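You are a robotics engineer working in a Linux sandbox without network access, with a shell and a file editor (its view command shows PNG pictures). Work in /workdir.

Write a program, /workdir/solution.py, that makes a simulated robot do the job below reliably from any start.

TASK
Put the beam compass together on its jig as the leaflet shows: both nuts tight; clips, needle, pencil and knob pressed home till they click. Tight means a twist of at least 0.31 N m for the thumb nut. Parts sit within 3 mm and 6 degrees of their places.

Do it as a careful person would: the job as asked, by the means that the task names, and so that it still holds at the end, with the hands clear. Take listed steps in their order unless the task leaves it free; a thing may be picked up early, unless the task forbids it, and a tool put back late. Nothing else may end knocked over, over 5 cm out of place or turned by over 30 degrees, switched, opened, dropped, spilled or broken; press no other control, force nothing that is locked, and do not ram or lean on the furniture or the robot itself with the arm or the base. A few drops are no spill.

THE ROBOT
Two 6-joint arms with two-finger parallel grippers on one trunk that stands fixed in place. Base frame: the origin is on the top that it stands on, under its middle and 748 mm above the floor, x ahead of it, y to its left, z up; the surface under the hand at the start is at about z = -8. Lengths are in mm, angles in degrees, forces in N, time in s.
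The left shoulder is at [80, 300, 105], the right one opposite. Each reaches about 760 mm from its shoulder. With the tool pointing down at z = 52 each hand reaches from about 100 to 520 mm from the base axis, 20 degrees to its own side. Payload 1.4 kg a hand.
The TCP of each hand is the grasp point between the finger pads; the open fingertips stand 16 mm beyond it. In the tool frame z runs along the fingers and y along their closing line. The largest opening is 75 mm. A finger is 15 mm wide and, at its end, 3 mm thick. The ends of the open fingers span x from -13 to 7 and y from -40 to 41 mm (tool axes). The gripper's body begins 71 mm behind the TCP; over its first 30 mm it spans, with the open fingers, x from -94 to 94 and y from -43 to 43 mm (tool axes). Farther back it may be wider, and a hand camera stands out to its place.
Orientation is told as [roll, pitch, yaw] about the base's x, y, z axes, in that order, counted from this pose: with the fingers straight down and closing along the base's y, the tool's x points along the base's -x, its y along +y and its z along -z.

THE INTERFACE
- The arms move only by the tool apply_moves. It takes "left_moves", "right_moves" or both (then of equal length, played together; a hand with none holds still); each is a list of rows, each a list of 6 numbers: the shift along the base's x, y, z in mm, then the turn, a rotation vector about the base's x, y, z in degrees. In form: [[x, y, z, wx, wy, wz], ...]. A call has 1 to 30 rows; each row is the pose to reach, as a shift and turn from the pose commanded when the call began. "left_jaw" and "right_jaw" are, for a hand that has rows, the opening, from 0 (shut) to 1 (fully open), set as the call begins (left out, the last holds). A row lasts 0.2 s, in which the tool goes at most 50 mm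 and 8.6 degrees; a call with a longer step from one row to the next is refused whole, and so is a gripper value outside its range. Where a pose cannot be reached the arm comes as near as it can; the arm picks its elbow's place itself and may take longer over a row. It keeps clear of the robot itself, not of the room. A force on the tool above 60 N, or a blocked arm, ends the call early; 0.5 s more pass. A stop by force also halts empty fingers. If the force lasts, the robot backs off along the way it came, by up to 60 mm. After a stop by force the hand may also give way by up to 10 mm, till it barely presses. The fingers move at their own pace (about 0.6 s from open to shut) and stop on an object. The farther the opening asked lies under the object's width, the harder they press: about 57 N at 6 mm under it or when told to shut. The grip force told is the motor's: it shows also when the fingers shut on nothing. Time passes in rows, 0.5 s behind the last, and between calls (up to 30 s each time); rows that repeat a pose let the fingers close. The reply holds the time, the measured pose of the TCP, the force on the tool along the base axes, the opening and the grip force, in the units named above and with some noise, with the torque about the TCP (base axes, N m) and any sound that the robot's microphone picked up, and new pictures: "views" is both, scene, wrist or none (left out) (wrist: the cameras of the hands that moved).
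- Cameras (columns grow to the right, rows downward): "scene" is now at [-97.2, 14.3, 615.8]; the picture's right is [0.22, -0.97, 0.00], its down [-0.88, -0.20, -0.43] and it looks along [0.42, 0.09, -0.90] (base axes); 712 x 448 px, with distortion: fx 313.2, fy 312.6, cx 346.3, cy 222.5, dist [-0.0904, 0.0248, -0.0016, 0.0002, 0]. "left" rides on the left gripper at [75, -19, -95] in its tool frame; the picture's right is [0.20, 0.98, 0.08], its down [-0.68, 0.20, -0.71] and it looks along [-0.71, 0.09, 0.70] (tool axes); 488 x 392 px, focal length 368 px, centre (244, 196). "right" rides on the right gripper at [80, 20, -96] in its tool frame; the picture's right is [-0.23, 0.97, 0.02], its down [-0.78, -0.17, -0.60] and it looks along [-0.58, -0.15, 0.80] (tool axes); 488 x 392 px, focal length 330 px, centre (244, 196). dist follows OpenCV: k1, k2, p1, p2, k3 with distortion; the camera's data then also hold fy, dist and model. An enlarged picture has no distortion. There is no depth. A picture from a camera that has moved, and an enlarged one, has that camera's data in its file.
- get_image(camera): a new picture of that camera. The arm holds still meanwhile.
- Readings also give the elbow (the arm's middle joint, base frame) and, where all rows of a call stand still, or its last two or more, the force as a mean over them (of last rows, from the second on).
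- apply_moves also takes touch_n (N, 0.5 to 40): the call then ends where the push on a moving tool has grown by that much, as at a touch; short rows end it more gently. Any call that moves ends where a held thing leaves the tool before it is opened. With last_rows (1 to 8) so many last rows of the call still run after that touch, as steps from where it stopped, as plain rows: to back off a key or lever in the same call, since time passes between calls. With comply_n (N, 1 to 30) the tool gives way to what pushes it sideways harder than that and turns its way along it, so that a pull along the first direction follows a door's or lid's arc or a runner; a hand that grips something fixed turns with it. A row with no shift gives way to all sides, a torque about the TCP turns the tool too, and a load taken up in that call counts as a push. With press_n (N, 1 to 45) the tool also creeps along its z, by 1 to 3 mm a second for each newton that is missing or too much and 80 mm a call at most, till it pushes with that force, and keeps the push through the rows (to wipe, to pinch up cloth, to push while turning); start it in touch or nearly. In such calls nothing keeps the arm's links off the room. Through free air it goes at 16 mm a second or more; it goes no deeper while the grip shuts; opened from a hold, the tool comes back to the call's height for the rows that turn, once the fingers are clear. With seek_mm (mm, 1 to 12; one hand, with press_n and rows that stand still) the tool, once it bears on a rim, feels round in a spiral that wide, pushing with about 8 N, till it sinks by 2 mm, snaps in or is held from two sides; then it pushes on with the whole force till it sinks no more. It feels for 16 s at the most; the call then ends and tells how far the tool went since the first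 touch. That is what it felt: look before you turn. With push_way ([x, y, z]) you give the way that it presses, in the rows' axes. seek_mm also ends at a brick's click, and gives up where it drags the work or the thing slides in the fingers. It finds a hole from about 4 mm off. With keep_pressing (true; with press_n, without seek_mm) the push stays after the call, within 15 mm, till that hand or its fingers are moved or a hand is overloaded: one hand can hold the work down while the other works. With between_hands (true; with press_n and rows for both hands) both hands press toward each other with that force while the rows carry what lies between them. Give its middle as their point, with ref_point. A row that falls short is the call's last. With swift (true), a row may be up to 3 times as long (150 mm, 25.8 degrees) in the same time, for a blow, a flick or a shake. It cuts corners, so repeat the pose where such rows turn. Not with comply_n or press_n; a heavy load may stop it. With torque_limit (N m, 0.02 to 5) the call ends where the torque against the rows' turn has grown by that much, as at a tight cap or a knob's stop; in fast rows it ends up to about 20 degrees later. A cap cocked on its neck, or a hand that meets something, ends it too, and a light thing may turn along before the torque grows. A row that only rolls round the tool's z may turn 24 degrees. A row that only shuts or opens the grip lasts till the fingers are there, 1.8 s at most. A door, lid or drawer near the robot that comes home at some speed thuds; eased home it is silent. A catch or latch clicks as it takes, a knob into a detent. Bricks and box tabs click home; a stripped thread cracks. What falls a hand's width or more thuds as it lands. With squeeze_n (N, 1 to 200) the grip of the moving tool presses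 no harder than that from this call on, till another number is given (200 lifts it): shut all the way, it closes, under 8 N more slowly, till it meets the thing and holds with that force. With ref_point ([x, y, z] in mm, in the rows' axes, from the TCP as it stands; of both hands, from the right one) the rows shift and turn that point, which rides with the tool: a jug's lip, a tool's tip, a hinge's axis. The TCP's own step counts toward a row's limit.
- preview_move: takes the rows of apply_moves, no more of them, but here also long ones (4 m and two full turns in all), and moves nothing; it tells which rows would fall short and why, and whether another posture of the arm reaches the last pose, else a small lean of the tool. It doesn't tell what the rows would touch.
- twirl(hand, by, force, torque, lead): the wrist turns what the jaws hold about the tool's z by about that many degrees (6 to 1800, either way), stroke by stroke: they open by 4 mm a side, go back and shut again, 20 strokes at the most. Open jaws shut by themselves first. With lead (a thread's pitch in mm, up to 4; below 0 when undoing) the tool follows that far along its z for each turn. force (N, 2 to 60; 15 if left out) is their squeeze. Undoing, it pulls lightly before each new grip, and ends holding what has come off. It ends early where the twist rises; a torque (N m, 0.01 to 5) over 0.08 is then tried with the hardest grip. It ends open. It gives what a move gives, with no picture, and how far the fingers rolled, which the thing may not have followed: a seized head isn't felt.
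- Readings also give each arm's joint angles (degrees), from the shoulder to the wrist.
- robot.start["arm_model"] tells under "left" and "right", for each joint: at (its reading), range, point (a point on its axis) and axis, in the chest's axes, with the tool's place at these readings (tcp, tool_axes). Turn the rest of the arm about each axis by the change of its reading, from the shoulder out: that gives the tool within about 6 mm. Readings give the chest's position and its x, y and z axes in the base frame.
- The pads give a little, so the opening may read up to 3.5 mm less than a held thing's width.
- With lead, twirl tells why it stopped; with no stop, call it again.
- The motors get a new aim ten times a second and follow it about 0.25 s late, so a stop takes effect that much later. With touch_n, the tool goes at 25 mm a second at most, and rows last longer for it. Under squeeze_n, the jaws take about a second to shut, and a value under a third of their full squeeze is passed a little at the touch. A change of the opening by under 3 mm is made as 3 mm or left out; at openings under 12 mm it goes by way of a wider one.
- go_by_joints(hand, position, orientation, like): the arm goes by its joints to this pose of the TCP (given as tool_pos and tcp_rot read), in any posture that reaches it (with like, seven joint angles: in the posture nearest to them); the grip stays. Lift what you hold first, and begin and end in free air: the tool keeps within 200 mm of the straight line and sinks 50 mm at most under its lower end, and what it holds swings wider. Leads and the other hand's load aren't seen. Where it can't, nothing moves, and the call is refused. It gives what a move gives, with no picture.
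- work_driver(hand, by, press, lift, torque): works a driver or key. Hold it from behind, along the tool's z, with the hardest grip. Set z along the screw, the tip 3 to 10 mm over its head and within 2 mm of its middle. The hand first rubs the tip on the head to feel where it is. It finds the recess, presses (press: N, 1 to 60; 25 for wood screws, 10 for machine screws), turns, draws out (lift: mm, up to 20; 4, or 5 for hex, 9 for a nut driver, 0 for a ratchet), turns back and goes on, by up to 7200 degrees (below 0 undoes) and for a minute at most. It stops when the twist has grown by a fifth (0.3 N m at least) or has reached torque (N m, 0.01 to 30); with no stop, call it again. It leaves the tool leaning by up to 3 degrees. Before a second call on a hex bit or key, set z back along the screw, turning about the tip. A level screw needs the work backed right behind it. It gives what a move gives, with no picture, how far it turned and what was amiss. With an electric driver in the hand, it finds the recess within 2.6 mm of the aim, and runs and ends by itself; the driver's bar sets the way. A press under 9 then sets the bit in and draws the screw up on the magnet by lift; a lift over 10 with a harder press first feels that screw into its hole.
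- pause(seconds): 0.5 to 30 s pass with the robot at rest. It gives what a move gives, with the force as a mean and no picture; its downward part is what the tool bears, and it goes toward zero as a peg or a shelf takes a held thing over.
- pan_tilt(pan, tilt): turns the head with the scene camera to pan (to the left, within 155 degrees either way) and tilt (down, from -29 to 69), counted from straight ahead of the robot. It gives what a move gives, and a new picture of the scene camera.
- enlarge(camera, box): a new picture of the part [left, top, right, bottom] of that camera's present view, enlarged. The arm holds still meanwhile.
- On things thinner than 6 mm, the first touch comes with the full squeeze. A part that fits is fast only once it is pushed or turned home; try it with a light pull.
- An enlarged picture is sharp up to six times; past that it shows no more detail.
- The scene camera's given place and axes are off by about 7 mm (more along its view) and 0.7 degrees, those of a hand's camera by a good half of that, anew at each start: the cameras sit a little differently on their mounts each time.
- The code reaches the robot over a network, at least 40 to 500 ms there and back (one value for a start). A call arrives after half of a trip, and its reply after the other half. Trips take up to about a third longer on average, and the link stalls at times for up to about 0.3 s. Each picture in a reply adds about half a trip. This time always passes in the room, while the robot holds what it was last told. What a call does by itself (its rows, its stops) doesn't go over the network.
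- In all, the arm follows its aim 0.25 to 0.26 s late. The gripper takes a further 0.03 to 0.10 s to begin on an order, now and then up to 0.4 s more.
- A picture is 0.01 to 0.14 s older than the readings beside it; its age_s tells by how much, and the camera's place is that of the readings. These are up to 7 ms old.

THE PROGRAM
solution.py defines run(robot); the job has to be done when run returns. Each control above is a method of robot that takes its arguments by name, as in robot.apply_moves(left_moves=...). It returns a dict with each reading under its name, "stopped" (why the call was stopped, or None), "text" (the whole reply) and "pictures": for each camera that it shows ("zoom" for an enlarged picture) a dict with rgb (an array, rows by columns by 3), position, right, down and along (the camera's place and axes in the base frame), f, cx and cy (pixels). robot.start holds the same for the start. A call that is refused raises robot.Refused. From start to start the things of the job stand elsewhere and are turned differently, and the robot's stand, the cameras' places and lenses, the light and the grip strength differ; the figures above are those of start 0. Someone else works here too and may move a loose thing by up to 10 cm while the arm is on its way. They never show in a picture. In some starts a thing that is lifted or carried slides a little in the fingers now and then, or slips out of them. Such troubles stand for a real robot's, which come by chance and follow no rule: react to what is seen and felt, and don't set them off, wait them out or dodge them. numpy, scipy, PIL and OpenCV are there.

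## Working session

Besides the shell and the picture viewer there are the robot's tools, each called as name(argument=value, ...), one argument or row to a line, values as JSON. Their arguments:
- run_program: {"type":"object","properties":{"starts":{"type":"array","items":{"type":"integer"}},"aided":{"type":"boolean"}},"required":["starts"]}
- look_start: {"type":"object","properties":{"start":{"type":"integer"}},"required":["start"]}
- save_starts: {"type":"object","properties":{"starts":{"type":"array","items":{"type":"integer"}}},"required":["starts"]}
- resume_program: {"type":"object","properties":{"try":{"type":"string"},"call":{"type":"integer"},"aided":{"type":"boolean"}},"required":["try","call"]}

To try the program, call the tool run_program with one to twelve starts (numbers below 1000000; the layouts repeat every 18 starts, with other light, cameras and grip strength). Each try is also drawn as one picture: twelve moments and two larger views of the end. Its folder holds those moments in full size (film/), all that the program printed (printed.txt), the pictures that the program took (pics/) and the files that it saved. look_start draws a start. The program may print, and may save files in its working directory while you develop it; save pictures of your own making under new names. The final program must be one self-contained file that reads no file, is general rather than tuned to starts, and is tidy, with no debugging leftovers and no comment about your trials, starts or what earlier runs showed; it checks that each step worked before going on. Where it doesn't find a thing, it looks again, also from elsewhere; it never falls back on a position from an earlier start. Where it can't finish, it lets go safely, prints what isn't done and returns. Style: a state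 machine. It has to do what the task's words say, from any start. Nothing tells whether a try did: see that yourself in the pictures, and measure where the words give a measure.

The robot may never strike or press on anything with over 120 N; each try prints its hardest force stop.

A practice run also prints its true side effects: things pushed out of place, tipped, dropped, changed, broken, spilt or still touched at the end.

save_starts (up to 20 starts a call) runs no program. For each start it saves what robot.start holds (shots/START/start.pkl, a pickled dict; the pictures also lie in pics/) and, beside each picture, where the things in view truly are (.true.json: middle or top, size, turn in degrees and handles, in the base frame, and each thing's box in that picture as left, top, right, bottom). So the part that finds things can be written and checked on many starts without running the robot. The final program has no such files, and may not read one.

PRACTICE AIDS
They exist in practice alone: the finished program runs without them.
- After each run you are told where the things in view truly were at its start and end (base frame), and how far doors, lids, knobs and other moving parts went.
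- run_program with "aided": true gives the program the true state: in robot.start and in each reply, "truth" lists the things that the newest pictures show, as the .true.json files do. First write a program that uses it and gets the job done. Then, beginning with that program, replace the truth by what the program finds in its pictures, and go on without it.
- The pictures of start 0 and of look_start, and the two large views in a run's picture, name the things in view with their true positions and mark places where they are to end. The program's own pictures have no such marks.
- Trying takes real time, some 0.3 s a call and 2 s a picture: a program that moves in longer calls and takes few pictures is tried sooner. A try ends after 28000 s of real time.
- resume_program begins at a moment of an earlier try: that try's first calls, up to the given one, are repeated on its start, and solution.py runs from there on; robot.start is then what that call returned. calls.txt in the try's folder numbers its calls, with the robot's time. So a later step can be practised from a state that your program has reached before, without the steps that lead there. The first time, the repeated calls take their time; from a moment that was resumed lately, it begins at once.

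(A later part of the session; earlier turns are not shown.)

```bash
cd /workdir && cat src/f_eyes.py
```

```text
# --------------------------------------------------------------------------- looking

CELL = 200
CELLS = [np.array([x, y, 0.0]) for x in (200, 400, 600) for y in range(-500, 701, CELL)]
BEYOND_DOUBT, SURE, FOUND, SEEN, GONE = 0.76, 0.66, 0.58, 0.5, 0.4


def camera_pose(data):
    left, _, right = np.linalg.svd(np.c_[data["right"], data["down"], data["along"]])
    return frame(data["position"], left @ right)


def white_of(rgb):
    """The camera's colour cast, from the greyish pixels of a picture."""
    pixels, white = np.float32(rgb[::4, ::4]), np.ones(3, np.float32)
    for limit in (0.1, 0.05, 0.04):
        _, saturation, brightness = hue_saturation_brightness(pixels / white)
        grey = pixels[(saturation < limit) & (brightness > 65) & (brightness < 235)]
        if len(grey) > 200:
            white = np.median(grey / grey.mean(axis=1, keepdims=True), axis=0)
    return white


def cells_near(point):
    return sorted(CELLS, key=lambda cell: length((cell - point)[:2]))


def distinct(guesses, kind, angle, most):
    """The best of (score, pose) that lie apart or differ by more than an angle."""
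    kept = []
    for score, pose in sorted(guesses, key=lambda each: -each[0]):
        if all(length(carry(pose - other, kind.shape.middle)) > 20
               or length(step_between(nearest_twin(kind, pose, other, 1), other)[3:]) > angle for _, other in kept):
            kept.append((score, pose))
        if len(kept) == most:
            break
    return kept


def best_span(values):
    """The run of values with the greatest sum."""
    sums = np.r_[0, np.cumsum(values)]
    end = max(np.argmax(sums - np.minimum.accumulate(sums)), 1)
    return slice(np.argmin(sums[:end]), end)


class Eyes:
    """Takes pictures, finds things in them and tells the belief."""

    def __init__(self, link, belief):
        self.link, self.belief = link, belief
        self.lens = dict(link.reading["pictures"])
        self.white = {camera: white_of(data["rgb"]) for camera, data in self.lens.items()}
        self.mount = {hand: inverse(link.tool(hand)) @ camera_pose(self.lens[hand]) for hand in HANDS}
        self.mount["scene"] = camera_pose(self.lens["scene"])

    def turn_head(self, point):
        offset = point - self.mount["scene"][:3, 3]
        pan, tilt = np.degrees([math.atan2(offset[1], offset[0]), math.atan2(-offset[2], length(offset[:2]))])
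        self.lens["scene"] = self.link.call("pan_tilt", pan=float(pan), tilt=float(min(tilt, 66)))["pictures"]["scene"]
        self.mount["scene"] = camera_pose(self.lens["scene"])

    def balance(self, camera):
        self.white[camera] = white_of(self.link.call("get_image", camera=camera)["pictures"][camera]["rgb"])

    def pixels(self, camera, points):
        """Where points lie in a camera's plain picture, and its pixels per mm there."""
        lens = self.lens[camera]
        seen = carry(inverse(self.belief.camera(camera, self.mount[camera])[0]), np.atleast_2d(points))
        depth = np.maximum(seen[:, 2:], 30)
        flat = seen[:, :2] / depth
        (k1, k2), square = lens.get("dist", (0, 0))[:2], np.minimum(np.sum(flat ** 2, axis=1, keepdims=True), 2)
        return flat * (1 + k1 * square + k2 * square ** 2) * lens["f"] + (lens["cx"], lens["cy"]), lens["f"] / depth

    def snap(self, camera, points, border):
        """An enlarged picture of the points, with a border of so many mm."""
        size = np.array(self.lens[camera]["rgb"].shape[1::-1])
        pixels, per_mm = self.pixels(camera, points)
        if camera == "scene" and np.any(np.abs(pixels - size / 2) + border * per_mm > size / 2):
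            self.turn_head(np.atleast_2d(points).mean(axis=0))
            pixels, per_mm = self.pixels(camera, points)
        low, high = np.clip([(pixels - border * per_mm).min(axis=0), (pixels + border * per_mm).max(axis=0)], 0, size)
        half = size / 2 * np.clip(((high - low) / size).max(), 1 / 6, 1)
        middle = np.clip((low + high) / 2, half, size - half)
        reply = self.link.call("enlarge", camera=camera, box=[round(v) for v in np.r_[middle - half, middle + half]])
        return Picture(camera, reply["pictures"]["zoom"], self.white[camera], self.mount[camera])

    def viewer(self, picture):
        return self.belief.camera(picture.camera, picture.mount)

    def body(self, hand):
        """(shape, pose) of the pieces of an arm, the fingers first."""
        tool, frames = self.belief.pose(hand), self.belief.frames(hand, self.belief.links[hand])
        pieces = [(shape, tool @ frame(Y * side * self.link.opening(hand) / 2)) for side, shape in FINGERS.items()]
        pieces += [(shape, frames[link]) for link, shape in ARM_BODY.items()]
        return pieces + [(CAMERA_BODY, tool @ self.mount[hand])]

    def screens(self, picture, thing, pose):
        """What may stand between the camera and a thing that has this pose before it."""
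        eye, size = inverse(self.viewer(picture)[0]), self.belief.size(thing)
        bodies = [(other.kind.fittings or other.kind.shape, self.belief.pose(other), self.belief.size(other), 0.5)
                  for other in self.belief.located() if other is not thing]
        for hand in HANDS:
            own = hand == picture.camera
            bodies += [(shape, place, 1, (0.7 if own else 1.5) if k < 2 else 5)
                       for k, (shape, place) in enumerate(self.body(hand)[:2 if own else None])]
        target, screens = carry(pose, thing.kind.shape.middle) * size, []
        for shape, place, scale, grown in bodies:
            seen = eye @ place
            middle = carry(seen, shape.middle * scale)
            nearest = target * np.clip(middle @ target / (target @ target), 0, 1)
            if length(middle - nearest) < shape.radius * scale + thing.kind.shape.radius * size + 15:
                screens.append((shape, np.diag([1 / scale] * 3 + [1]) @ inverse(seen) @ np.diag([size] * 3 + [1]), grown))
        return screens

    def corners(self, thing):
        return carry(self.belief.pose(thing), thing.kind.shape.corners * self.belief.size(thing))

    def sight(self, picture, thing, slack=(0.1, 0.05)):
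        expected, slopes = self.belief.relative(self.viewer(picture), thing)
        doubt = self.belief.doubt(slopes) + turned_spread(expected[:3, :3], self.belief.freedom(thing, *slack))
        return track(picture, thing.kind.shape, expected, doubt, self.screens(picture, thing, expected))

    def observe(self, picture, thing):
        """Looks for a thing near where it is believed to be. True if seen, False if missing, None if out of sight."""
        sighting, radius = self.sight(picture, thing), thing.kind.shape.radius
        if sighting is None or sighting.share * radius < 2.5:
            return None
        if sighting.score < SURE:
            slack = 3, min(6, 200 / radius)
            shifted = self.sight(picture, thing, slack)
            if shifted and shifted.score > max(sighting.score, SEEN) + 0.08 and shifted.share > min(0.35, 10 / radius):
                self.belief.stir(thing, *slack)
                if thing.kind is JIG and picture.camera in HANDS:
                    self.belief.doubt_errors(picture.camera, 0.15)
                sighting = shifted
        if sighting.score < SEEN:
            return False if sighting.share > 0.3 else None
        self.absorb(picture, thing, sighting)
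        return True

    def absorb(self, picture, what, sighting):
        self.belief.absorb(lambda: self.belief.relative(self.viewer(picture), what),
                           sighting.pose, sighting.information, sighting.pull)

    def look(self, camera, things, points=None, border=15):
        """Takes one picture of the points, or else of the things, and observes each thing."""
        points = np.vstack([self.corners(thing) for thing in things]) if points is None else points
        picture = self.snap(camera, points, border)
        return [self.observe(picture, thing) for thing in things]

    def misses(self, camera, thing):
        """Whether a thing is missing even at a second look that allows for more doubt."""
        if self.look(camera, [thing]) != [False]:
            return False
        self.belief.loosen(thing, spread(3, min(8, 280 / thing.kind.shape.radius)))
        picture = self.snap(camera, self.corners(thing), 15)
        return self.observe(picture, thing) is False and self.sight(picture, thing).score < GONE

    def look_at_fingers(self, hand):
        """Learns how a hand's camera sits on it, from the fingers in its picture."""
        opening = self.link.opening(hand)
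        shape = Shape(finger_solids(opening, 1) + finger_solids(opening, -1), spacing=1)
        tips = [(0, side * opening / 2, z) for side in (-1, 1) for z in (-20, FINGERTIP)]
        picture = self.snap(hand, carry(self.belief.pose(hand), tips), 14)
        expected, slopes = self.belief.relative(self.viewer(picture), hand)
        sighting = track(picture, shape, expected, self.belief.doubt(slopes) + spread(0.1, 0.05), [])
        if sighting is None or sighting.edges < SEEN:
            return False
        self.absorb(picture, hand, sighting)
        return True


class Finder:
    """Searches pictures for things whose place is not known."""

    def __init__(self, eyes, jig):
        self.eyes, self.belief, self.jig, self.tiles = eyes, eyes.belief, jig, {}

    def claimed(self, picture, thing):
        """The areas of a picture that show the thing's look-alikes."""
        eye, areas = inverse(self.eyes.viewer(picture)[0]), []
        for other in self.belief.located():
            alike = thing.kind.grips and set(other.kind.shape.paints) & set(thing.kind.shape.paints)
            if other is not thing and (alike or other.kind in (LEAFLET, JIG) or other.carrier):
                pose, size = eye @ self.belief.pose(other), self.belief.size(other) + 0.08 * (other.kind is LEAFLET)
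                solids = [carry(pose, solid.corners * size) for solid in other.kind.shape.solids[other.kind is JIG:]]
                areas += [picture.project(corners) for corners in solids if corners[:, 2].min() > 30]
        return areas

    def grounded(self, picture, thing, pose):
        """The pose, slid along the line of sight onto the jig's base if it is seen against that."""
        if not (thing.kind.grips and self.jig.located):
            return pose
        base, to_jig = JIG.shape.solids[0], inverse(self.belief.pose(self.jig))
        corners = carry(to_jig @ pose, thing.kind.shape.corners * self.belief.scale) / self.belief.scale
        sight = pose[:3, 3] - self.eyes.viewer(picture)[0][:3, 3]
        shift = sight / sight[2] * (base.corners[:, 2].max() - corners[:, 2].min())
        off_middle = corners.mean(axis=0) + to_jig[:3, :3] @ shift - base.middle
        return moved(pose, shift * self.belief.scale) if np.all(np.abs(off_middle[:2]) < base.half[:2]) else pose

    def guesses(self, picture, thing, spot, rests, reach, heading=None):
        """(score, pose in the base frame) of clearly different ways in which a thing may lie near a spot."""
        kind, eye, claimed = thing.kind, self.eyes.viewer(picture)[0], self.claimed(picture, thing)
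        unsure = kind.scaled and self.belief.covariance[0, 0] > 0.02 ** 2
        doubt, found = turned_spread(eye[:3, :3].T, spread((1, 1, 0.01), 0.001)), []
        pixels = reach * picture.focal / max(carry(inverse(eye), spot)[2], 100)
        for size in (0.95, 1, 1.05) if unsure else (self.belief.size(thing),):
            poses = [kind.resting(turn, yaw, spot, size) for turn, span in rests
                     for yaw in np.arange(0, span, np.clip(400 / kind.shape.radius, 3, 15))]
            poses = [inverse(eye) @ pose for pose in poses if heading is None or abs(pose[:3, 0] @ heading) > 0.99]
            poses = [frame(pose[:3, 3] / size, pose[:3, :3]) for pose in poses]
            found += [(score, eye @ frame(pose[:3, 3] * size, pose[:3, :3]))
                      for score, pose in search(picture, kind.crown or kind.shape, poses, doubt, pixels, (), claimed)]
        return distinct(found, kind, 25, 7)

    def suppose(self, thing, pose):
        """Begins with a rough pose. A board lies on the same table as the jig, and the beam on one of its faces."""
        base = self.jig if self.jig.located and thing is not self.jig else None
        pose, doubt = inverse(self.belief.pose(base)) @ pose, spread((8, 8, 6), min(8, 280 / thing.kind.shape.radius))
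        if thing.kind is BEAM:
            roll = math.degrees(math.atan2(pose[2, 1], pose[2, 2]))
            pose = pose @ frame(8 * Z, X * (90 * round(roll / 90) - roll)) @ frame(-8 * Z)
            doubt = turned_spread(pose[:3, :3], spread(8, (0.4, 2, 2)))
        elif not thing.kind.grips:
            pose[2, 3] *= base is None
            doubt = spread((8, 8, 0.3 if base else 6), (0.05, 0.05, 3))
        self.belief.put(thing, pose, doubt, base)
        self.belief.hand_over(thing, None)

    def test(self, picture, thing, pose):
        """The score and the fitted pose of a guess."""
        self.suppose(thing, pose)
        sighting, thing.pose = self.eyes.sight(picture, thing), None
        if sighting is None or sighting.share < 0.25:
            return 0, pose
        score = sighting.score - 0.3 * max(0.6 - sighting.share, 0) - 0.5 * max(0.35 - sighting.ends, 0)
        if not thing.kind.grips:
            return score, pose
        eye = self.eyes.viewer(picture)[0]
        pose = eye @ frame(sighting.pose[:3, 3] * self.belief.size(thing), sighting.pose[:3, :3])
        corners = carry(inverse(self.belief.pose(self.jig)) @ pose, thing.kind.shape.corners * self.belief.scale)
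        height, sight = corners[:, 2].min(), (pose - eye)[:3, 3]
        afloat = max(height - (24 if thing.kind.shape.radius > 50 else 14), 0)
        on_jig = JIG.shape.clearance(corners * (1, 1, 0) + 15 * Z).min() < 5
        return score - 0.03 * afloat * (not on_jig), moved(pose, sight / sight[2] * max(-height - 2, 0))

    def examine(self, camera, thing, pose):
        """Takes a close look at a guess, trying all ways of lying there. Gives the best score, pose and picture."""
        kind, corners = thing.kind, carry(pose, thing.kind.shape.corners * self.belief.size(thing))
        picture = self.eyes.snap(camera, corners, 30)
        spot = np.r_[carry(pose, kind.shape.middle)[:2], corners[:, 2].min()]
        others = self.guesses(picture, thing, spot, kind.leanings(), 20, pose[:3, 0] if kind.shape.radius > 100 else None)
        tests = [self.test(picture, thing, start) for start in [pose] + [start for _, start in others]]
        order = np.argsort([-score - 0.04 * (k == 0) for k, (score, _) in enumerate(tests)])
        return *self.test(picture, thing, tests[order[0]][1]), picture

    def accept(self, thing, score, pose, picture):
        thing.pose = None
        if score > FOUND:
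            self.suppose(thing, pose)
            self.eyes.observe(picture, thing)
        return score > FOUND

    def confirm(self, camera, thing, pose):
        """Sees a thing again near a pose, a small one on whatever face, or else forgets its place."""
        if thing.located and thing.kind.shape.radius > 50 and self.eyes.look(camera, [thing], border=30) == [True]:
            return True
        self.belief.lose(thing)
        return self.accept(thing, *self.examine(camera, thing, pose))

    def settle(self, thing):
        """Tells the belief that a thing rests on the board, jig or table that it all but touches."""
        belief, gaps = self.belief, {}
        for support in (each for each in belief.located() if each is self.jig or each.kind.fittings):
            corners = carry(inverse(belief.pose(support)), self.eyes.corners(thing)) / belief.scale
            top = support.kind.shape.solids[0]
            over = np.all(np.abs(corners - top.middle)[:, :2] < top.half[:2], axis=1)
            floors = np.where(over, top.corners[:, 2].max(), 0 if support is self.jig else -np.inf)
            gaps[support] = (corners[:, 2] - floors).min()
        support, kind = min(gaps, key=gaps.get), thing.kind
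        if -9 < gaps[support] < 4.5:
            pose = belief.relative(belief.place(support), thing)[0]
            ups = [(pose @ twin)[:3, :3] @ rotation(turn)[2] for twin in twins_of(kind, 1) for turn, _ in kind.rests]
            tilt = turn_onto(max(ups, key=lambda up: up[2]), Z)
            level = kind.flat and kind.stubby and length(tilt) < 11
            belief.absorb(lambda: belief.relative(belief.place(support), thing),
                          moved(pose, -Z * gaps[support], tilt * level), spread(2 * Z, 3 * level * (X + Y)))

    def trace_board(self, board):
        """Finds a plain board, whose size is not fixed, as the rectangle that holds the most of its colour."""
        picture = self.eyes.snap("scene", board.hint, 220)
        eye, scale, best = inverse(self.eyes.viewer(picture)[0]), self.belief.scale, 1000
        wood = np.float32(likeness(hue_saturation_brightness(picture.blurred(1)), "pine", False)) - 0.55
        for thing in self.belief.located():
            area = cv2.convexHull(np.int32(picture.project(carry(eye, self.eyes.corners(thing)))))
            cv2.fillConvexPoly(wood, area, -0.05 if thing.kind.grips else -0.3)
        ticks = np.arange(-220, 221, 2)
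        for yaw in range(90):
            pose = frame(board.hint, Z * yaw)
            grids = [np.stack(np.broadcast_arrays(ticks[:, None], ticks, z), axis=-1) for z in (0, 8)]
            flat = np.minimum(*(cv2.remap(wood, np.float32(picture.project(carry(eye @ pose, grid))), None,
                                          cv2.INTER_LINEAR, borderValue=-1) for grid in grids))
            ys = best_span(cv2.blur(flat, (1, 60)).max(axis=0))
            for _ in range(2):
                xs = best_span(flat[:, ys].sum(axis=1))
                ys = best_span(flat[xs].sum(axis=0))
            if flat[xs, ys].sum() > best:
                best, (across, along) = flat[xs, ys].sum(), np.array(flat[xs, ys].shape) / scale
                board.kind = head_board_kind(min(across, along), max(across, along))
                self.suppose(board, pose @ frame((ticks[xs].mean(), ticks[ys].mean(), 0), Z * 90 * (across > along)))
        if board.located:
            self.eyes.observe(picture, board)

    def tile(self, camera, cell, radius):
        key = camera, *cell[:2], radius
        if key not in self.tiles:
            self.tiles[key] = self.eyes.snap(camera, cell, radius)
        return self.tiles[key]

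    def candidates(self, camera, thing, cells):
        """The likeliest poses of a thing in some cells of the table."""
        kind, found = thing.kind, []
        floor = (self.belief.pose(self.jig)[2, 3] if self.jig.located else -5) + 6 * bool(kind.grips)
        for cell, rest in itertools.product(cells, kind.rests):
            picture = self.tile(camera, cell + Z * floor, 170 if kind.shape.radius < 100 else 280)
            found += [(score, self.grounded(picture, thing, pose))
                      for score, pose in self.guesses(picture, thing, cell + Z * floor, [rest], 0.7 * CELL)]
        return [pose for _, pose in distinct(found, kind, 10 if kind.shape.radius > 100 else 180, 5)]

    def find(self, camera, thing, cells, likely=(), refuted=()):
        """Tries the likely poses, then searches cells of the table, the first few first, doubting refuted spots."""
        def examined(poses):
            for score, pose, picture in (self.examine(camera, thing, pose) for pose in poses):
                doubts = sum(length((carry(pose, thing.kind.shape.middle) - spot)[:2]) < 20 for spot in refuted)
                yield score - 0.12 * doubts, pose, picture

        results = [(0, None, None), *((score + 0.1, *rest) for score, *rest in examined(likely))]
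        for some in filter(None, (cells[:4], cells[4:9], cells[9:])):
            if max(result[0] for result in results) > SURE:
                break
            for result in examined(self.candidates(camera, thing, some)):
                results.append(result)
                if result[0] > BEYOND_DOUBT:
                    break
        return self.accept(thing, *max(results, key=lambda result: result[0]))
```

```bash
cd /workdir && ls runs | tail -12; cat dev/rg.sh; cat dev/lg.sh; dev/rg.sh 042:156 1005 1075 'zzz' 170 | head -90
```

```text
041_start152
041_start153
041_start154
041_start156
041_start158
042_start148
042_start149
042_start152
042_start153
042_start154
042_start156
042_start158
#!/bin/bash
# rg.sh run from to [drop] [width]
/workdir/dev/lg.sh $1 "${4:-nudge|CHECKP}" ${5:-120} | awk -v a=$2 -v b=$3 '$1>=a && $1<=b' | cut -d' ' -f1,3-
#!/bin/bash
# lg.sh run pattern-to-drop
d=$(python3 -c "import sys;sys.path.insert(0,'/workdir/dev');from ov import rundir;print(rundir('$1'))"); grep -Ev "${2:-xxxx}" $d/log.txt | sed 's/\. / /g; s/\.\]/]/g; s/  */ /g; s/\[ /[/g; s/ \]/]/g; s/-0\([] ]\)/0\1/g' | cut -c1-${3:-170}
1008 see right jig True [0.87 e0.88 b0.89 c0.98 sh0.35 su3] d 2.5mm 0.3deg
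1008 see right beam board True [0.86 e0.88 b0.88 c1.00 sh0.61 su6] d 2.7mm 0.9deg
1008 see right pencil head True [0.80 e0.82 b0.83 c0.98 sh0.36 su5] d 0.6mm 0.2deg
1008 see right beam True [0.68 e0.77 b0.79 c0.74 sh0.13 su0] d 0.2mm 0.0deg
1009 see right pencil True [0.58 e0.66 b0.76 c0.72 sh0.77 su5] [0.60 e0.69 b0.80 c0.70 sh0.77 su3] d 2.5mm 1.1deg
1009 exam settle pencil [0.1 -0.1 -0.3]
1009 PLAN pencil right insert cost 3.9 open 31 lean 22/22 cpu 0.8
1011 PLAN pencil right insert cost 3.8 open 31 lean 15/15 cpu 0.5
1011 CHECKPOINT take pencil cpu 103
1014 see right jig True [0.89 e0.90 b0.90 c1.00 sh0.34 su1] d 1.2mm 0.2deg
1014 see right beam board True [0.85 e0.85 b0.85 c1.00 sh0.55 su2] d 0.7mm 0.2deg
1014 see right pencil head True [0.86 e0.87 b0.87 c1.00 sh0.33 su3] d 0.3mm 0.1deg
1014 see right beam True [0.80 e0.88 b0.90 c0.78 sh0.15 su0] d 0.1mm 0.0deg
1015 see right pencil False [0.47 e0.53 b0.59 c0.71 sh0.75 su1] [0.47 e0.54 b0.59 c0.67 sh0.73 su1] d 0.0mm 0.0deg
1016 see right pencil False [0.49 e0.56 b0.62 c0.69 sh0.74 su0] [0.50 e0.57 b0.63 c0.68 sh0.74 su0] d 0.0mm 0.0deg
1018 see right pencil True [0.54 e0.60 b0.68 c0.73 sh0.72 su1] [0.55 e0.62 b0.68 c0.73 sh0.72 su1] d 1.2mm 4.6deg
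1018 miss [-0.54 -1.08 -0.55 -0.93 -0.1 4.23] F [-0.3 1.5 0]
1020 see right pencil True [0.52 e0.59 b0.65 c0.71 sh0.73 su2] [0.55 e0.62 b0.67 c0.72 sh0.73 su0] d 0.6mm 0.7deg
1020 miss [0.3 -0.09 0.29 -0.63 0.07 0.52] F [-0.7 -1.8 -1.5]
1020 aim 2 0.4
1022 see right pencil True [0.69 e0.73 b0.77 c0.86 sh0.69 su2] d 0.7mm 0.5deg
1022 miss [-0.46 -0.46 -0.18 0.41 0.02 -0.32] F [-2.3 0.5 0.3]
1022 aim 1 0.4
1025 see right pencil False [0.43 e0.55 b0.68 c0.49 sh0.72 su4] [0.45 e0.56 b0.68 c0.50 sh0.73 su1] d 0.0mm 0.0deg
1026 see right pencil False [0.44 e0.55 b0.68 c0.49 sh0.72 su1] [0.45 e0.56 b0.70 c0.49 sh0.72 su0] d 0.0mm 0.0deg
1026 TROUBLE take the pencil is not where it should be
1026 CHECKPOINT recover pencil cpu 103
1030 CHECKPOINT set_down pencil cpu 103
1031 see right jig True [0.90 e0.91 b0.91 c1.00 sh0.39 su1] d 0.5mm 0.1deg
1031 see right beam board True [0.82 e0.82 b0.82 c1.00 sh0.63 su2] d 1.5mm 0.2deg
1031 see right pencil head True [0.81 e0.82 b0.82 c1.00 sh0.45 su0] d 0.0mm 0.1deg
1031 see right beam True [0.62 e0.70 b0.72 c0.72 sh0.13 su0] [0.64 e0.72 b0.75 c0.71 sh0.13 su0] d 0.1mm 0.0deg
1033 see right jig True [0.81 e0.87 b0.88 c0.98 sh0.38 su18] d 5.3mm 0.6deg
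1033 see right beam board True [0.65 e0.85 b0.85 c1.00 sh0.59 su66] [0.80 e0.85 b0.85 c1.00 sh0.59 su15] d 13.2mm 0.5deg
1033 see right pencil head True [0.79 e0.82 b0.82 c1.00 sh0.40 su8] d 0.9mm 0.1deg
1033 see right beam True [0.68 e0.80 b0.84 c0.61 sh0.12 su0] d 0.1mm 0.0deg
1033 miss [-15.49 5.67 22.5 -2.26 -4.07 -0.29] F [-5.6 -1.5 13.2]
1033 aim 1 9.0
1033 TROUBLE set_down the right hand does not get into place
1033 CHECKPOINT recover pencil cpu 104
1037 CHECKPOINT set_down pencil cpu 104
1038 see right jig True [0.90 e0.91 b0.91 c1.00 sh0.38 su3] d 2.2mm 0.3deg
1038 see right beam board True [0.81 e0.81 b0.81 c1.00 sh0.61 su1] d 1.5mm 0.1deg
1038 see right pencil head True [0.85 e0.85 b0.85 c1.00 sh0.45 su1] d 0.3mm 0.1deg
1038 see right beam True [0.61 e0.69 b0.71 c0.72 sh0.13 su0] [0.66 e0.74 b0.76 c0.73 sh0.13 su0] d 0.1mm 0.0deg
1040 see right jig True [0.83 e0.87 b0.88 c0.98 sh0.38 su14] d 4.5mm 0.5deg
1040 see right beam board True [0.55 e0.82 b0.82 c1.00 sh0.59 su91] [0.75 e0.82 b0.82 c1.00 sh0.60 su21] d 15.6mm 0.6deg
1040 see right pencil head True [0.82 e0.83 b0.83 c1.00 sh0.42 su4] d 0.5mm 0.1deg
1040 see right beam True [0.59 e0.71 b0.75 c0.59 sh0.12 su0] [0.64 e0.77 b0.82 c0.58 sh0.14 su1] d 0.1mm 0.0deg
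1040 miss [-16.94 5.99 22.07 -2.57 -4.47 -0.52] F [-7.1 -2 15.6]
1040 aim 1 8.8
1040 TROUBLE set_down the right hand does not get into place
1040 CHECKPOINT recover pencil cpu 104
1044 CHECKPOINT set_down pencil cpu 104
1045 see right jig True [0.90 e0.91 b0.91 c1.00 sh0.38 su6] d 2.9mm 0.4deg
1045 see right beam board True [0.81 e0.81 b0.81 c1.00 sh0.59 su1] d 1.9mm 0.2deg
1045 see right pencil head True [0.86 e0.87 b0.87 c1.00 sh0.46 su1] d 0.2mm 0.1deg
1045 see right beam True [0.57 e0.65 b0.67 c0.69 sh0.13 su0] [0.62 e0.71 b0.73 c0.68 sh0.14 su0] d 0.1mm 0.0deg
1047 see right jig True [0.91 e0.93 b0.93 c1.00 sh0.28 su6] d 2.4mm 0.3deg
1047 see right beam board True [0.78 e0.78 b0.78 c1.00 sh0.57 su1] d 0.6mm 0.2deg
1047 see right pencil head None [0.95 e0.95 b0.95 c1.00 sh0.04 su1] d 0.0mm 0.0deg
1047 see right beam None d 0.0mm 0.0deg
1047 miss [1.36 -0.6 -3.29 0.12 0.17 -0.12] F [0.3 -1.9 -1]
1048 nudge [0 0 -0.64 0.6 -0.11 0.08] got [0.05 -0.01 -0.44 0.59 -0.05 0]
1049 see right jig True [0.90 e0.91 b0.91 c1.00 sh0.28 su3] d 1.6mm 0.2deg
1049 see right beam board True [0.78 e0.78 b0.78 c1.00 sh0.57 su1] d 0.1mm 0.1deg
1049 see right pencil head None [0.96 e0.96 b0.96 c1.00 sh0.04 su1] d 0.0mm 0.0deg
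1049 see right beam None d 0.0mm 0.0deg
1049 miss [1.44 -0.88 -1.72 0.27 0.26 0.02] F [0.6 -1.3 -2.1]
1049 aim 2 0.7
1050 dip 4.5 3.1 [-0.2 -1.8 -1.9]
1053 see right pencil False [0.04 e0.08 b0.11 c0.28 sh1.00 su6] [0.05 e0.10 b0.16 c0.27 sh1.00 su9] d 0.0mm 0.0deg
1053 CHECKPOINT choose_step pencil cpu 105
1056 see scene jig True [0.85 e0.86 b0.87 c0.95 sh0.23 su0] d 0.0mm 0.0deg
1056 see scene needle head True [0.65 e0.72 b0.82 c0.76 sh0.35 su1] [0.67 e0.74 b0.84 c0.77 sh0.36 su2] d 0.1mm 0.2deg
1056 see scene nut 1 True [0.77 e0.81 b0.85 c0.89 sh0.93 su1] d 1.2mm 1.0deg
1056 tipped [-0.1 -0.5 0.8 -0.2 -0.9 0]
1057 see scene jig True [0.84 e0.88 b0.90 c0.89 sh0.25 su0] d 0.0mm 0.0deg
1057 see scene pencil head True [0.85 e0.86 b0.87 c0.98 sh0.50 su1] d 0.0mm 0.2deg
1057 see scene nut 2 True [0.78 e0.81 b0.86 c0.89 sh0.94 su1] d 0.4mm 1.5deg
1057 tipped [0 -0.1 0.3 -0.4 -1.5 0]
1057 CHECKPOINT choose_step pencil cpu 105
1058 see scene jig True [0.87 e0.89 b0.90 c0.95 sh0.63 su0] d 0.0mm 0.0deg
1059 see scene beam board True [0.85 e0.90 b0.90 c0.99 sh0.94 su16] d 2.4mm 0.2deg
1060 see scene head board True [0.79 e0.89 b0.89 c1.00 sh0.77 su34] d 4.4mm 0.4deg
1061 see scene pencil False [0.05 e0.09 b0.14 c0.00 sh1.00 su1] [0.08 e0.24 b0.25 c0.49 sh1.00 su37] d 0.0mm 0.0deg
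1062 exam scene pencil 0.14 [233 -15 69] up [0 0.1 1]
1063 exam scene pencil 0.49 [214 -155 0] up [0 1 -0.1]
1064 exam scene pencil 0.5 [215 -155 0] up [0 1 0]
1069 exam scene pencil 0.73 [190 -152 7] up [-0.1 1 0.1]
```

```bash
cd /workdir && cat src/d_vision.py
```

```text
# --------------------------------------------------------------------------- finding shapes in pictures

PAINTS = {  # ranges of hue, saturation and brightness
    "red": ((-14, 10), (0.30, 1), (40, 999)),
    "orange": ((12, 32), (0.37, 1), (50, 999)),
    "blue": ((-142, -115), (0.18, 1), (15, 999)),
    "purple": ((-108, -75), (0.09, 0.3), (40, 999)),
    "brass": ((27, 50), (0.25, 0.55), (40, 999)),
    "brown": ((3, 26), (0.14, 0.36), (40, 150)),
    "walnut": ((8, 29), (0.18, 0.38), (50, 170)),
    "pine": ((20, 42), (0.10, 0.3), (90, 999)),
    "steel": ((-180, 180), (0, 0.07), (75, 999)),
    "mirror": ((-180, 180), (0, 0.3), (40, 999)),
    "black": ((-180, 180), (0, 0.1), (0, 58)),
    "paper": ((-180, 180), (0, 0.08), (140, 999)),
}
OPPONENT = np.float32([[0.33, 0.33, 0.33], [1, -1, 0], [-0.4, -0.4, 0.8]])
CHROMA = np.float32([[1, -0.5, -0.5], [0, 0.866, -0.866], [1, 1, 1]])
DIRECTIONS = 8


def hue_saturation_brightness(rgb):
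    a, b, total = cv2.split(cv2.transform(rgb, CHROMA))
    return np.degrees(np.arctan2(b, a)), cv2.magnitude(a, b) / (total + 12), np.maximum.reduce(cv2.split(rgb))


def likeness(colours, paint, glossy):
    """From 0 to 1: how well hue, saturation and brightness suit a paint, which gloss may wash out."""
    ranges, result = np.float32(PAINTS[paint]), 1
    if glossy:
        ranges = ranges * np.float32([[1, 1], [0.5, 1.2], [0.4, 1.5]]) + np.float32([[-14, 5 + 7 * (paint == "brown")], [0, 0.02], [0, 0]])
    for value, (low, high), ramp in zip(colours, ranges, (7, 0.06, 25)):
        result = result * np.clip(1 - np.maximum(low - value, value - high) / ramp, 0, 1)
    return result


class Picture:
    """A picture without distortion, balanced to the camera's white."""

    def __init__(self, camera, data, white, mount):
        self.camera, self.rgb, self.white = camera, data["rgb"], np.float32(white)
        self.mount, self.glossy = mount, camera in HANDS
        self.focal, self.centre = data["f"], np.array([data["cx"], data["cy"]]) - 0.5
        self.size = np.array(self.rgb.shape[1::-1])

    def project(self, points):
        return points[..., :2] / np.maximum(points[..., 2:], 1) * self.focal + self.centre

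    def slopes(self, points, directions, origin):
        """How far points move along directions in the picture as their shape shifts, and turns about the origin."""
        shift = np.c_[directions, -np.sum(directions * points[:, :2], axis=1) / points[:, 2]]
        shift *= self.focal / points[:, 2:]
        return np.c_[shift, np.radians(np.cross(points - origin, shift))]

    @lru_cache(maxsize=6)
    def blurred(self, step):
        return cv2.GaussianBlur(cv2.transform(np.float32(self.rgb), np.diag(1 / self.white)), (0, 0), 0.55 * step)

    @lru_cache(maxsize=2)
    def cues(self, step, paints):
        """Reduced maps, from 0 to 100: edges of each direction, then likeness to each paint, then unlikeness."""
        small = cv2.resize(self.blurred(step), None, fx=1 / step, fy=1 / step, interpolation=cv2.INTER_LINEAR)
        image = cv2.transform(small, OPPONENT)
        across, down = cv2.Sobel(image, -1, 1, 0) / 4, cv2.Sobel(image, -1, 0, 1) / 4
        xx, xy, yy = (cv2.transform(a * b, np.ones((1, 3))) / (image[..., 0] + 30) ** 2
                      for a, b in ((across, across), (across, down), (down, down)))
        maps = []
        for angle in np.arange(DIRECTIONS) * math.pi / DIRECTIONS:
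            cos, sin = math.cos(angle), math.sin(angle)
            energy = np.maximum(3 * (cos * cos * xx + 2 * cos * sin * xy + sin * sin * yy) - 2 * (xx + yy), 0)
            maps.append(energy / (energy + 0.15 ** 2))
        colours = hue_saturation_brightness(small)
        alike = [likeness(colours, paint, self.glossy) for paint in paints]
        return np.uint8(np.array(maps + alike + [1 - each for each in alike]) * 100)


class Outline:
    """The edge points of a shape that a picture should show, with their outward normals in the picture."""

    def __init__(self, picture, shape, pose, screens, most):
        index, contour = shape.edges_facing(inverse(pose)[:3, 3])
        points = carry(pose, shape.points[index])
        inside = np.all(np.abs(picture.project(points) - picture.size / 2) < picture.size / 2 - 4, axis=1)
        inside = np.flatnonzero(inside & (points[:, 2] > 25))
        lengths = np.linalg.norm(np.cross(shape.tangents[index[inside]] @ pose[:3, :3].T, unit(points[inside])), axis=1)
        evenly = inside[np.diff(np.round(np.cumsum(lengths)), prepend=0) > 0]
        chosen = tried = thinned(evenly, 2 * most)
        chosen = chosen[~shape.hides(inverse(pose)[:3, 3], shape.points[index[chosen]])]
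        unscreened = len(chosen)
        for screen, seen_from, grown in screens:
            chosen = chosen[~screen.hides(seen_from[:3, 3], carry(seen_from, points[chosen]), grown)]
        self.share = len(inside) / max(len(index), 1) * len(chosen) / max(unscreened, 1)
        self.extent = len(chosen) * len(evenly) / max(len(tried), 1) * shape.spacing
        chosen = thinned(chosen, most)
        index, self.contour, self.points = index[chosen], contour[chosen], points[chosen]
        self.pixels, self.paints = picture.project(self.points), shape.paints[index]
        along, outward = (picture.project(self.points + 0.1 * way @ pose[:3, :3].T) - self.pixels
                          for way in (shape.tangents[index], shape.face_a[index] + shape.face_b[index]))
        self.normals = unit(along[:, ::-1] * (-1, 1))
        self.normals[np.sum(self.normals * outward, axis=1) < 0] *= -1

    def __len__(self):
        return len(self.points)

    def steps_across(self, picture, reach):
        """Offsets and weights of the colour steps across each edge, and how well the colour inside each suits."""
        step = max(1.0, round(reach / 5) / 2)
        offsets = np.arange(-math.ceil(reach / step) - 3, math.ceil(reach / step) + 4) * step
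        line = self.pixels[:, None] + offsets[:, None] * self.normals[:, None]
        aside = 1.5 * step * (self.normals[:, ::-1] * (1, -1))[:, None]
        rows = [cv2.remap(picture.blurred(step), np.float32(line + k * aside), None, cv2.INTER_LINEAR,
                          borderMode=cv2.BORDER_REPLICATE) for k in (-1, 0, 1)]
        mean = sum(rows) / 3
        colours, suits = np.array(hue_saturation_brightness(mean)), np.zeros(mean.shape[:2])
        for paint in set(self.paints):
            suits[self.paints == paint] = likeness(colours[:, self.paints == paint], paint, picture.glossy)
        profile = cv2.transform(mean, OPPONENT)
        change = np.linalg.norm(profile[:, 3:-1] - profile[:, 1:-3], axis=2)
        sideways = np.linalg.norm(cv2.transform(rows[2] - rows[0], OPPONENT), axis=2)[:, 3:-3] / 1.5
        before, here, after = change[:, :-2], change[:, 1:-1], change[:, 2:]
        exact = np.clip((before - after) / np.minimum(2 * (before - 2 * here + after), -1e-6), -0.5, 0.5)
        energy = np.maximum(here ** 2 - 2 * sideways ** 2, 0) / (profile[:, 3:-3, 0] + 30) ** 2
        weights = ((here > before) & (here >= after)) * energy / (energy + 0.08 ** 2)
        return offsets[3:-3] + step * exact, weights, suits[:, :-6]

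    def spill(self, picture, corners, width):
        """The share of a red shape's outer rim beyond which the red goes on."""
        rim = np.sum(self.pixels * self.normals, axis=1) > (picture.project(corners) @ self.normals.T).max(axis=0) - width
        if self.paints[0] != "red" or not rim.any():
            return 0
        pixels = np.float32([self.pixels[rim] + side * 2 * width * self.normals[rim] for side in (-1, 1)])
        colours = hue_saturation_brightness(cv2.remap(picture.blurred(1), pixels, None, cv2.INTER_LINEAR))
        return np.mean(likeness(colours, "red", picture.glossy)[1] * (colours[1][1] > 0.8 * np.median(colours[1][0])))


@dataclass
class Sighting:
    """A shape's pose before the camera, what the picture tells about it, and how well it bears it out."""
    pose: np.ndarray
    information: np.ndarray
    pull: np.ndarray
    edges: float
    bare_edges: float
    ends: float
    colour: float
    share: float
    surprise: float
    spill: float

    @property
    def score(self):
        """Under glare the colours fail, and only a very good fit of the bare edges counts."""
        glared = 0.65 * self.bare_edges * min(self.colour / 0.35, 1)
        return max(self.edges * (0.6 + 0.4 * self.colour), glared) - 0.003 * self.surprise - 0.35 * self.spill


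def grain(picture, shape, pose):
    """The size, in pixels, of the cells in which a shape is searched."""
    millimetres = np.clip(shape.radius / 14, 1.1, 2.5 if shape.radius < 200 else 5)
    return max(1.5, round(2 * millimetres * picture.focal / max(carry(pose, shape.middle)[2], shape.radius, 60)) / 2)


def slid(picture, pose, doubt, anchor, pixel):
    """The likeliest pose, given the doubt about it, that puts the anchor point on the pixel."""
    for _ in range(2):
        point = carry(pose, anchor)
        slopes = picture.slopes(np.array([point, point]), np.eye(2), pose[:3, 3])
        step = doubt @ slopes.T @ np.linalg.solve(slopes @ doubt @ slopes.T, pixel - picture.project(point))
        pose = moved(pose, step[:3], step[3:])
    return pose


def search(picture, shape, poses, doubt, reach, screens=(), taken=()):
    """Slides each pose over the picture, by up to reach pixels, avoiding taken areas. Gives (score, pose), best first."""
    step = grain(picture, shape, poses[0])
    cells, paints = math.ceil(reach / step), sorted(set(shape.paints))
    maps = picture.cues(step, tuple(paints)).copy()
    for layer, area in itertools.product(maps, taken):
        cv2.fillConvexPoly(layer, cv2.convexHull(np.int32(area / step)), 20)
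    maps = np.pad(maps, ((0, 0), (cells + 3,) * 2, (cells + 3,) * 2), constant_values=20)
    windows = np.lib.stride_tricks.sliding_window_view(maps, (2 * cells + 1,) * 2, axis=(1, 2))

    def mean_of(layer, pixels):
        column, row = np.int32((pixels + 0.5) / step + 3).T
        return windows[layer, row, column].sum(axis=0, dtype=np.uint16) / np.float32(100 * max(len(row), 1))

    found = []
    for pose in poses:
        outline = Outline(picture, shape, pose, screens, 100)
        if len(outline) < 12:
            continue
        direction = np.int32(np.round(np.arctan2(*outline.normals.T[::-1]) / math.pi * DIRECTIONS)) % DIRECTIONS
        rim = thinned(np.flatnonzero(outline.contour), 40)
        layer, offset = DIRECTIONS + np.searchsorted(paints, outline.paints[rim]), 1.3 * step * outline.normals[rim]
        scores = (0.6 * mean_of(direction, outline.pixels) + 0.28 * mean_of(layer, outline.pixels[rim] - offset)
                  + 0.12 * mean_of(layer + len(paints), outline.pixels[rim] + offset))
        _, best, _, cell = cv2.minMaxLoc(scores)
        anchor = outline.points.mean(axis=0)
        pixel = picture.project(anchor) + (np.array(cell) - cells) * step
        found.append((best, slid(picture, pose, doubt, carry(inverse(pose), anchor), pixel)))
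    return sorted(found, key=lambda each: -each[0])


def backing(weights):
    """How well each edge point is borne out by the colour steps near it; about 1 for a clear step."""
    return weights.sum(axis=1) / (weights.sum(axis=1) + 0.25) / 0.8


def fit(picture, shape, pose, expected, doubt, screens=()):
    """Draws the shape's edges onto the picture's, starting at pose and held by the doubt about the expected pose."""
    stiffness = np.linalg.inv(doubt)
    widest = 2.2 * grain(picture, shape, pose)
    for reach in np.geomspace(max(widest, 4), max(widest / 8, 2.5), 4):
        outline = Outline(picture, shape, pose, screens, 250)
        if len(outline) < 12:
            return None
        offsets, strengths, suits = outline.steps_across(picture, reach)
        mirrors = np.isin(outline.paints, ("steel", "brass", "pine"))[:, None]
        weights = strengths * (1 - np.where(mirrors, 0.4, 0.8) * (1 - suits))
        per_mm = picture.focal / outline.points[:, 2].mean()
        trust = np.where(outline.contour, 1, 0.5)
        trust *= min(outline.extent * per_mm / 8, len(outline), 40) / trust.sum()
        # The seventh unknown is how much fatter the thing looks than its model.
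        slopes = np.c_[picture.slopes(outline.points, outline.normals, pose[:3, 3]), outline.contour]
        prior = np.pad(stiffness, (0, 1))
        prior[6, 6] = 1 / (0.2 + 0.04 * per_mm) ** 2
        noise, step, astray = 0.5 ** 2 + (0.08 * per_mm) ** 2, np.zeros(7), np.r_[step_between(expected, pose), 0]
        for width in np.geomspace(reach / 2, max(reach / 6, 0.7), 6):
            near = np.exp(-0.5 * ((offsets - (slopes @ step)[:, None]) / width) ** 2)
            aim = np.average(offsets, axis=1, weights=weights * near + 1e-12)
            weighed = slopes.T * backing(weights * near) * trust / max(noise, width ** 2 / 2)
            step = np.linalg.solve(weighed @ slopes + prior, weighed @ aim - prior @ astray)
        pose = moved(pose, step[:3], step[3:6])
    joint = weighed @ slopes
    information = joint[:6, :6] - np.outer(joint[:6, 6], joint[6, :6]) / (joint[6, 6] + prior[6, 6])
    astray = step_between(expected, pose)
    colour = suits[np.arange(len(outline)), np.abs(offsets - (slopes @ step)[:, None]).argmin(axis=1)]
    endwise = (outline.normals @ np.linalg.eigh(outline.normals.T @ outline.normals)[1][:, 0]) ** 2 + 1e-6
    edges, bare_edges, ends, colour = (np.average(values, weights=trust * share) for values, share in (
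        (backing(weights * near), 1), (backing(strengths * near), 1), (backing(weights * near), endwise), (colour, 1)))
    return Sighting(pose, information, stiffness @ astray, edges, bare_edges, ends, colour, outline.share,
                    astray @ stiffness @ astray, outline.spill(picture, carry(pose, shape.corners), 1 + 0.5 * per_mm))


def track(picture, shape, expected, doubt, screens):
    """The best sighting of a shape near its expected pose, or None where too little of it is in view."""
    outline = Outline(picture, shape, expected, screens, 60)
    if len(outline) < 12:
        return None
    anchor, step = outline.points.mean(axis=0), grain(picture, shape, expected)
    shift = picture.slopes(np.array([anchor, anchor]), np.eye(2), expected[:3, 3])
    reach = 3.5 * math.sqrt(np.linalg.eigvalsh(shift @ doubt @ shift.T)[-1])
    rest = doubt - doubt @ shift.T @ np.linalg.solve(shift @ doubt @ shift.T, shift @ doubt)
    slopes = picture.slopes(outline.points, outline.normals, expected[:3, 3])
    warps = np.sqrt(np.abs(np.linalg.eigvals(rest @ slopes.T @ slopes / len(slopes))))
    starts = [expected]
    if reach > 1.5 * step or warps.max() > 0.5 * step:
        count = int(min(np.prod(1 + 2.5 * warps / step), 60))
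        draws = np.random.default_rng(0).multivariate_normal(np.zeros(6), 1.5 * rest, count, check_valid="ignore")
        poses = [expected] + [moved(expected, draw[:3], draw[3:]) for draw in draws]
        starts += [pose for _, pose in search(picture, shape, poses, doubt, min(reach, 40 * step), screens)[:2]]
    sightings = [fit(picture, shape, start, expected, doubt, screens) for start in starts]
    return max(filter(None, sightings), key=lambda each: each.score, default=None)
```

```bash
cd /workdir && cat dev/off.py; cat dev/ov2.py | head -40; ls runs/042_start156/ov | grep -E '^10[12]' | head -20; python3 dev/ov2.py 3 480 042:156 1009 1015 1016 1022 1025 1026
```

```text
# exec this: loads src and harness, gives load(run,call)
import glob,os,sys,types
os.chdir('/workdir/tmp')
for f in sorted(glob.glob('/workdir/src/*.py'))+['/workdir/dev/harness.py']: exec(compile(open(f).read(),f,'exec'))
sys.path.insert(0,'/workdir/dev'); from ov import rundir
def load(run,call):
    J=restore(f'{rundir(run)}/ck/{call}.pkl',None); return J
def picfile(r,n):
    d=rundir(r); C=[int(l.split()[0]) for l in open(d+'/calls.txt') if 'enlarge' in l]; P=sorted(int(f.split('_')[0]) for f in os.listdir(d+'/pics') if f.endswith('zoom.png'))
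    return f'{d}/pics/{P[C.index(n)-len(C)]:03d}_zoom' if n in C else None
def picture(J,r,n,cam):
    import json
    f=picfile(r,n)
    if not f: return None
    d=json.load(open(f+'.json')); d['rgb']=cv2.imread(f+'.png')[...,::-1].copy()
    if cam!='scene' and length(np.array(d['position'])-(J.link.tool(cam)@J.eyes.mount[cam])[:3,3])>3: return None
    return Picture(cam,d,J.eyes.white[cam],camera_pose(d) if cam=='scene' else J.eyes.mount[cam])
def at(r,n,cam):
    """The job from the last checkpoint, with the hand put where picture n was taken."""
    import json
    J=load(r,max(c for c in(int(f[:-4]) for f in os.listdir(rundir(r)+'/ck')) if c<=max(n,0)) if n>60 else sorted(int(f[:-4]) for f in os.listdir(rundir(r)+'/ck'))[1]); f=picfile(r,n)
    d=json.load(open(f+'.json')); d['rgb']=cv2.imread(f+'.png')[...,::-1].copy()
    for h in HANDS: J.belief.read_joints(h,joints_for(h,camera_pose(d)@inverse(J.eyes.mount[h]))[0] if h==cam else PARKED[h])
    return J,Picture(cam,d,J.eyes.white[cam],camera_pose(d) if cam=='scene' else J.eyes.mount[cam])
import sys,glob,cv2,numpy as np,os
sys.path.insert(0,'/workdir/dev'); from ov import rundir
# ov2.py cols width run calls... run calls...
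cols=int(sys.argv[1]); w=int(sys.argv[2]); h=int(w*.8); ims=[]
for a in sys.argv[3:]:
    if ':' in a: d=rundir(a); tag=a.split(':')[1]; continue
    fs=sorted(glob.glob(d+'/ov/*.jpg'),key=lambda f:abs(int(os.path.basename(f)[:4])-int(a)+.1)); f=fs[0]
    im=cv2.imread(f); H,W=im.shape[:2]; c=max(0,(W-int(H/.8))//2); im=cv2.resize(im[:,c:W-c],(w,h),interpolation=cv2.INTER_AREA); im=np.uint8(255*(im/255.)**.8); cv2.putText(im,tag+':'+os.path.basename(f)[:4],(2,12),0,.45,(0,255,255)); ims.append(im)
cols=min(cols,len(ims)); ims+=[ims[0]*0]*(-len(ims)%cols); cv2.imwrite('/workdir/tmp/a.png',np.vstack([np.hstack(ims[i:i+cols]) for i in range(0,len(ims),cols)]))
1014.jpg
1015.jpg
1016.jpg
1018.jpg
1020.jpg
1022.jpg
1025.jpg
1026.jpg
```

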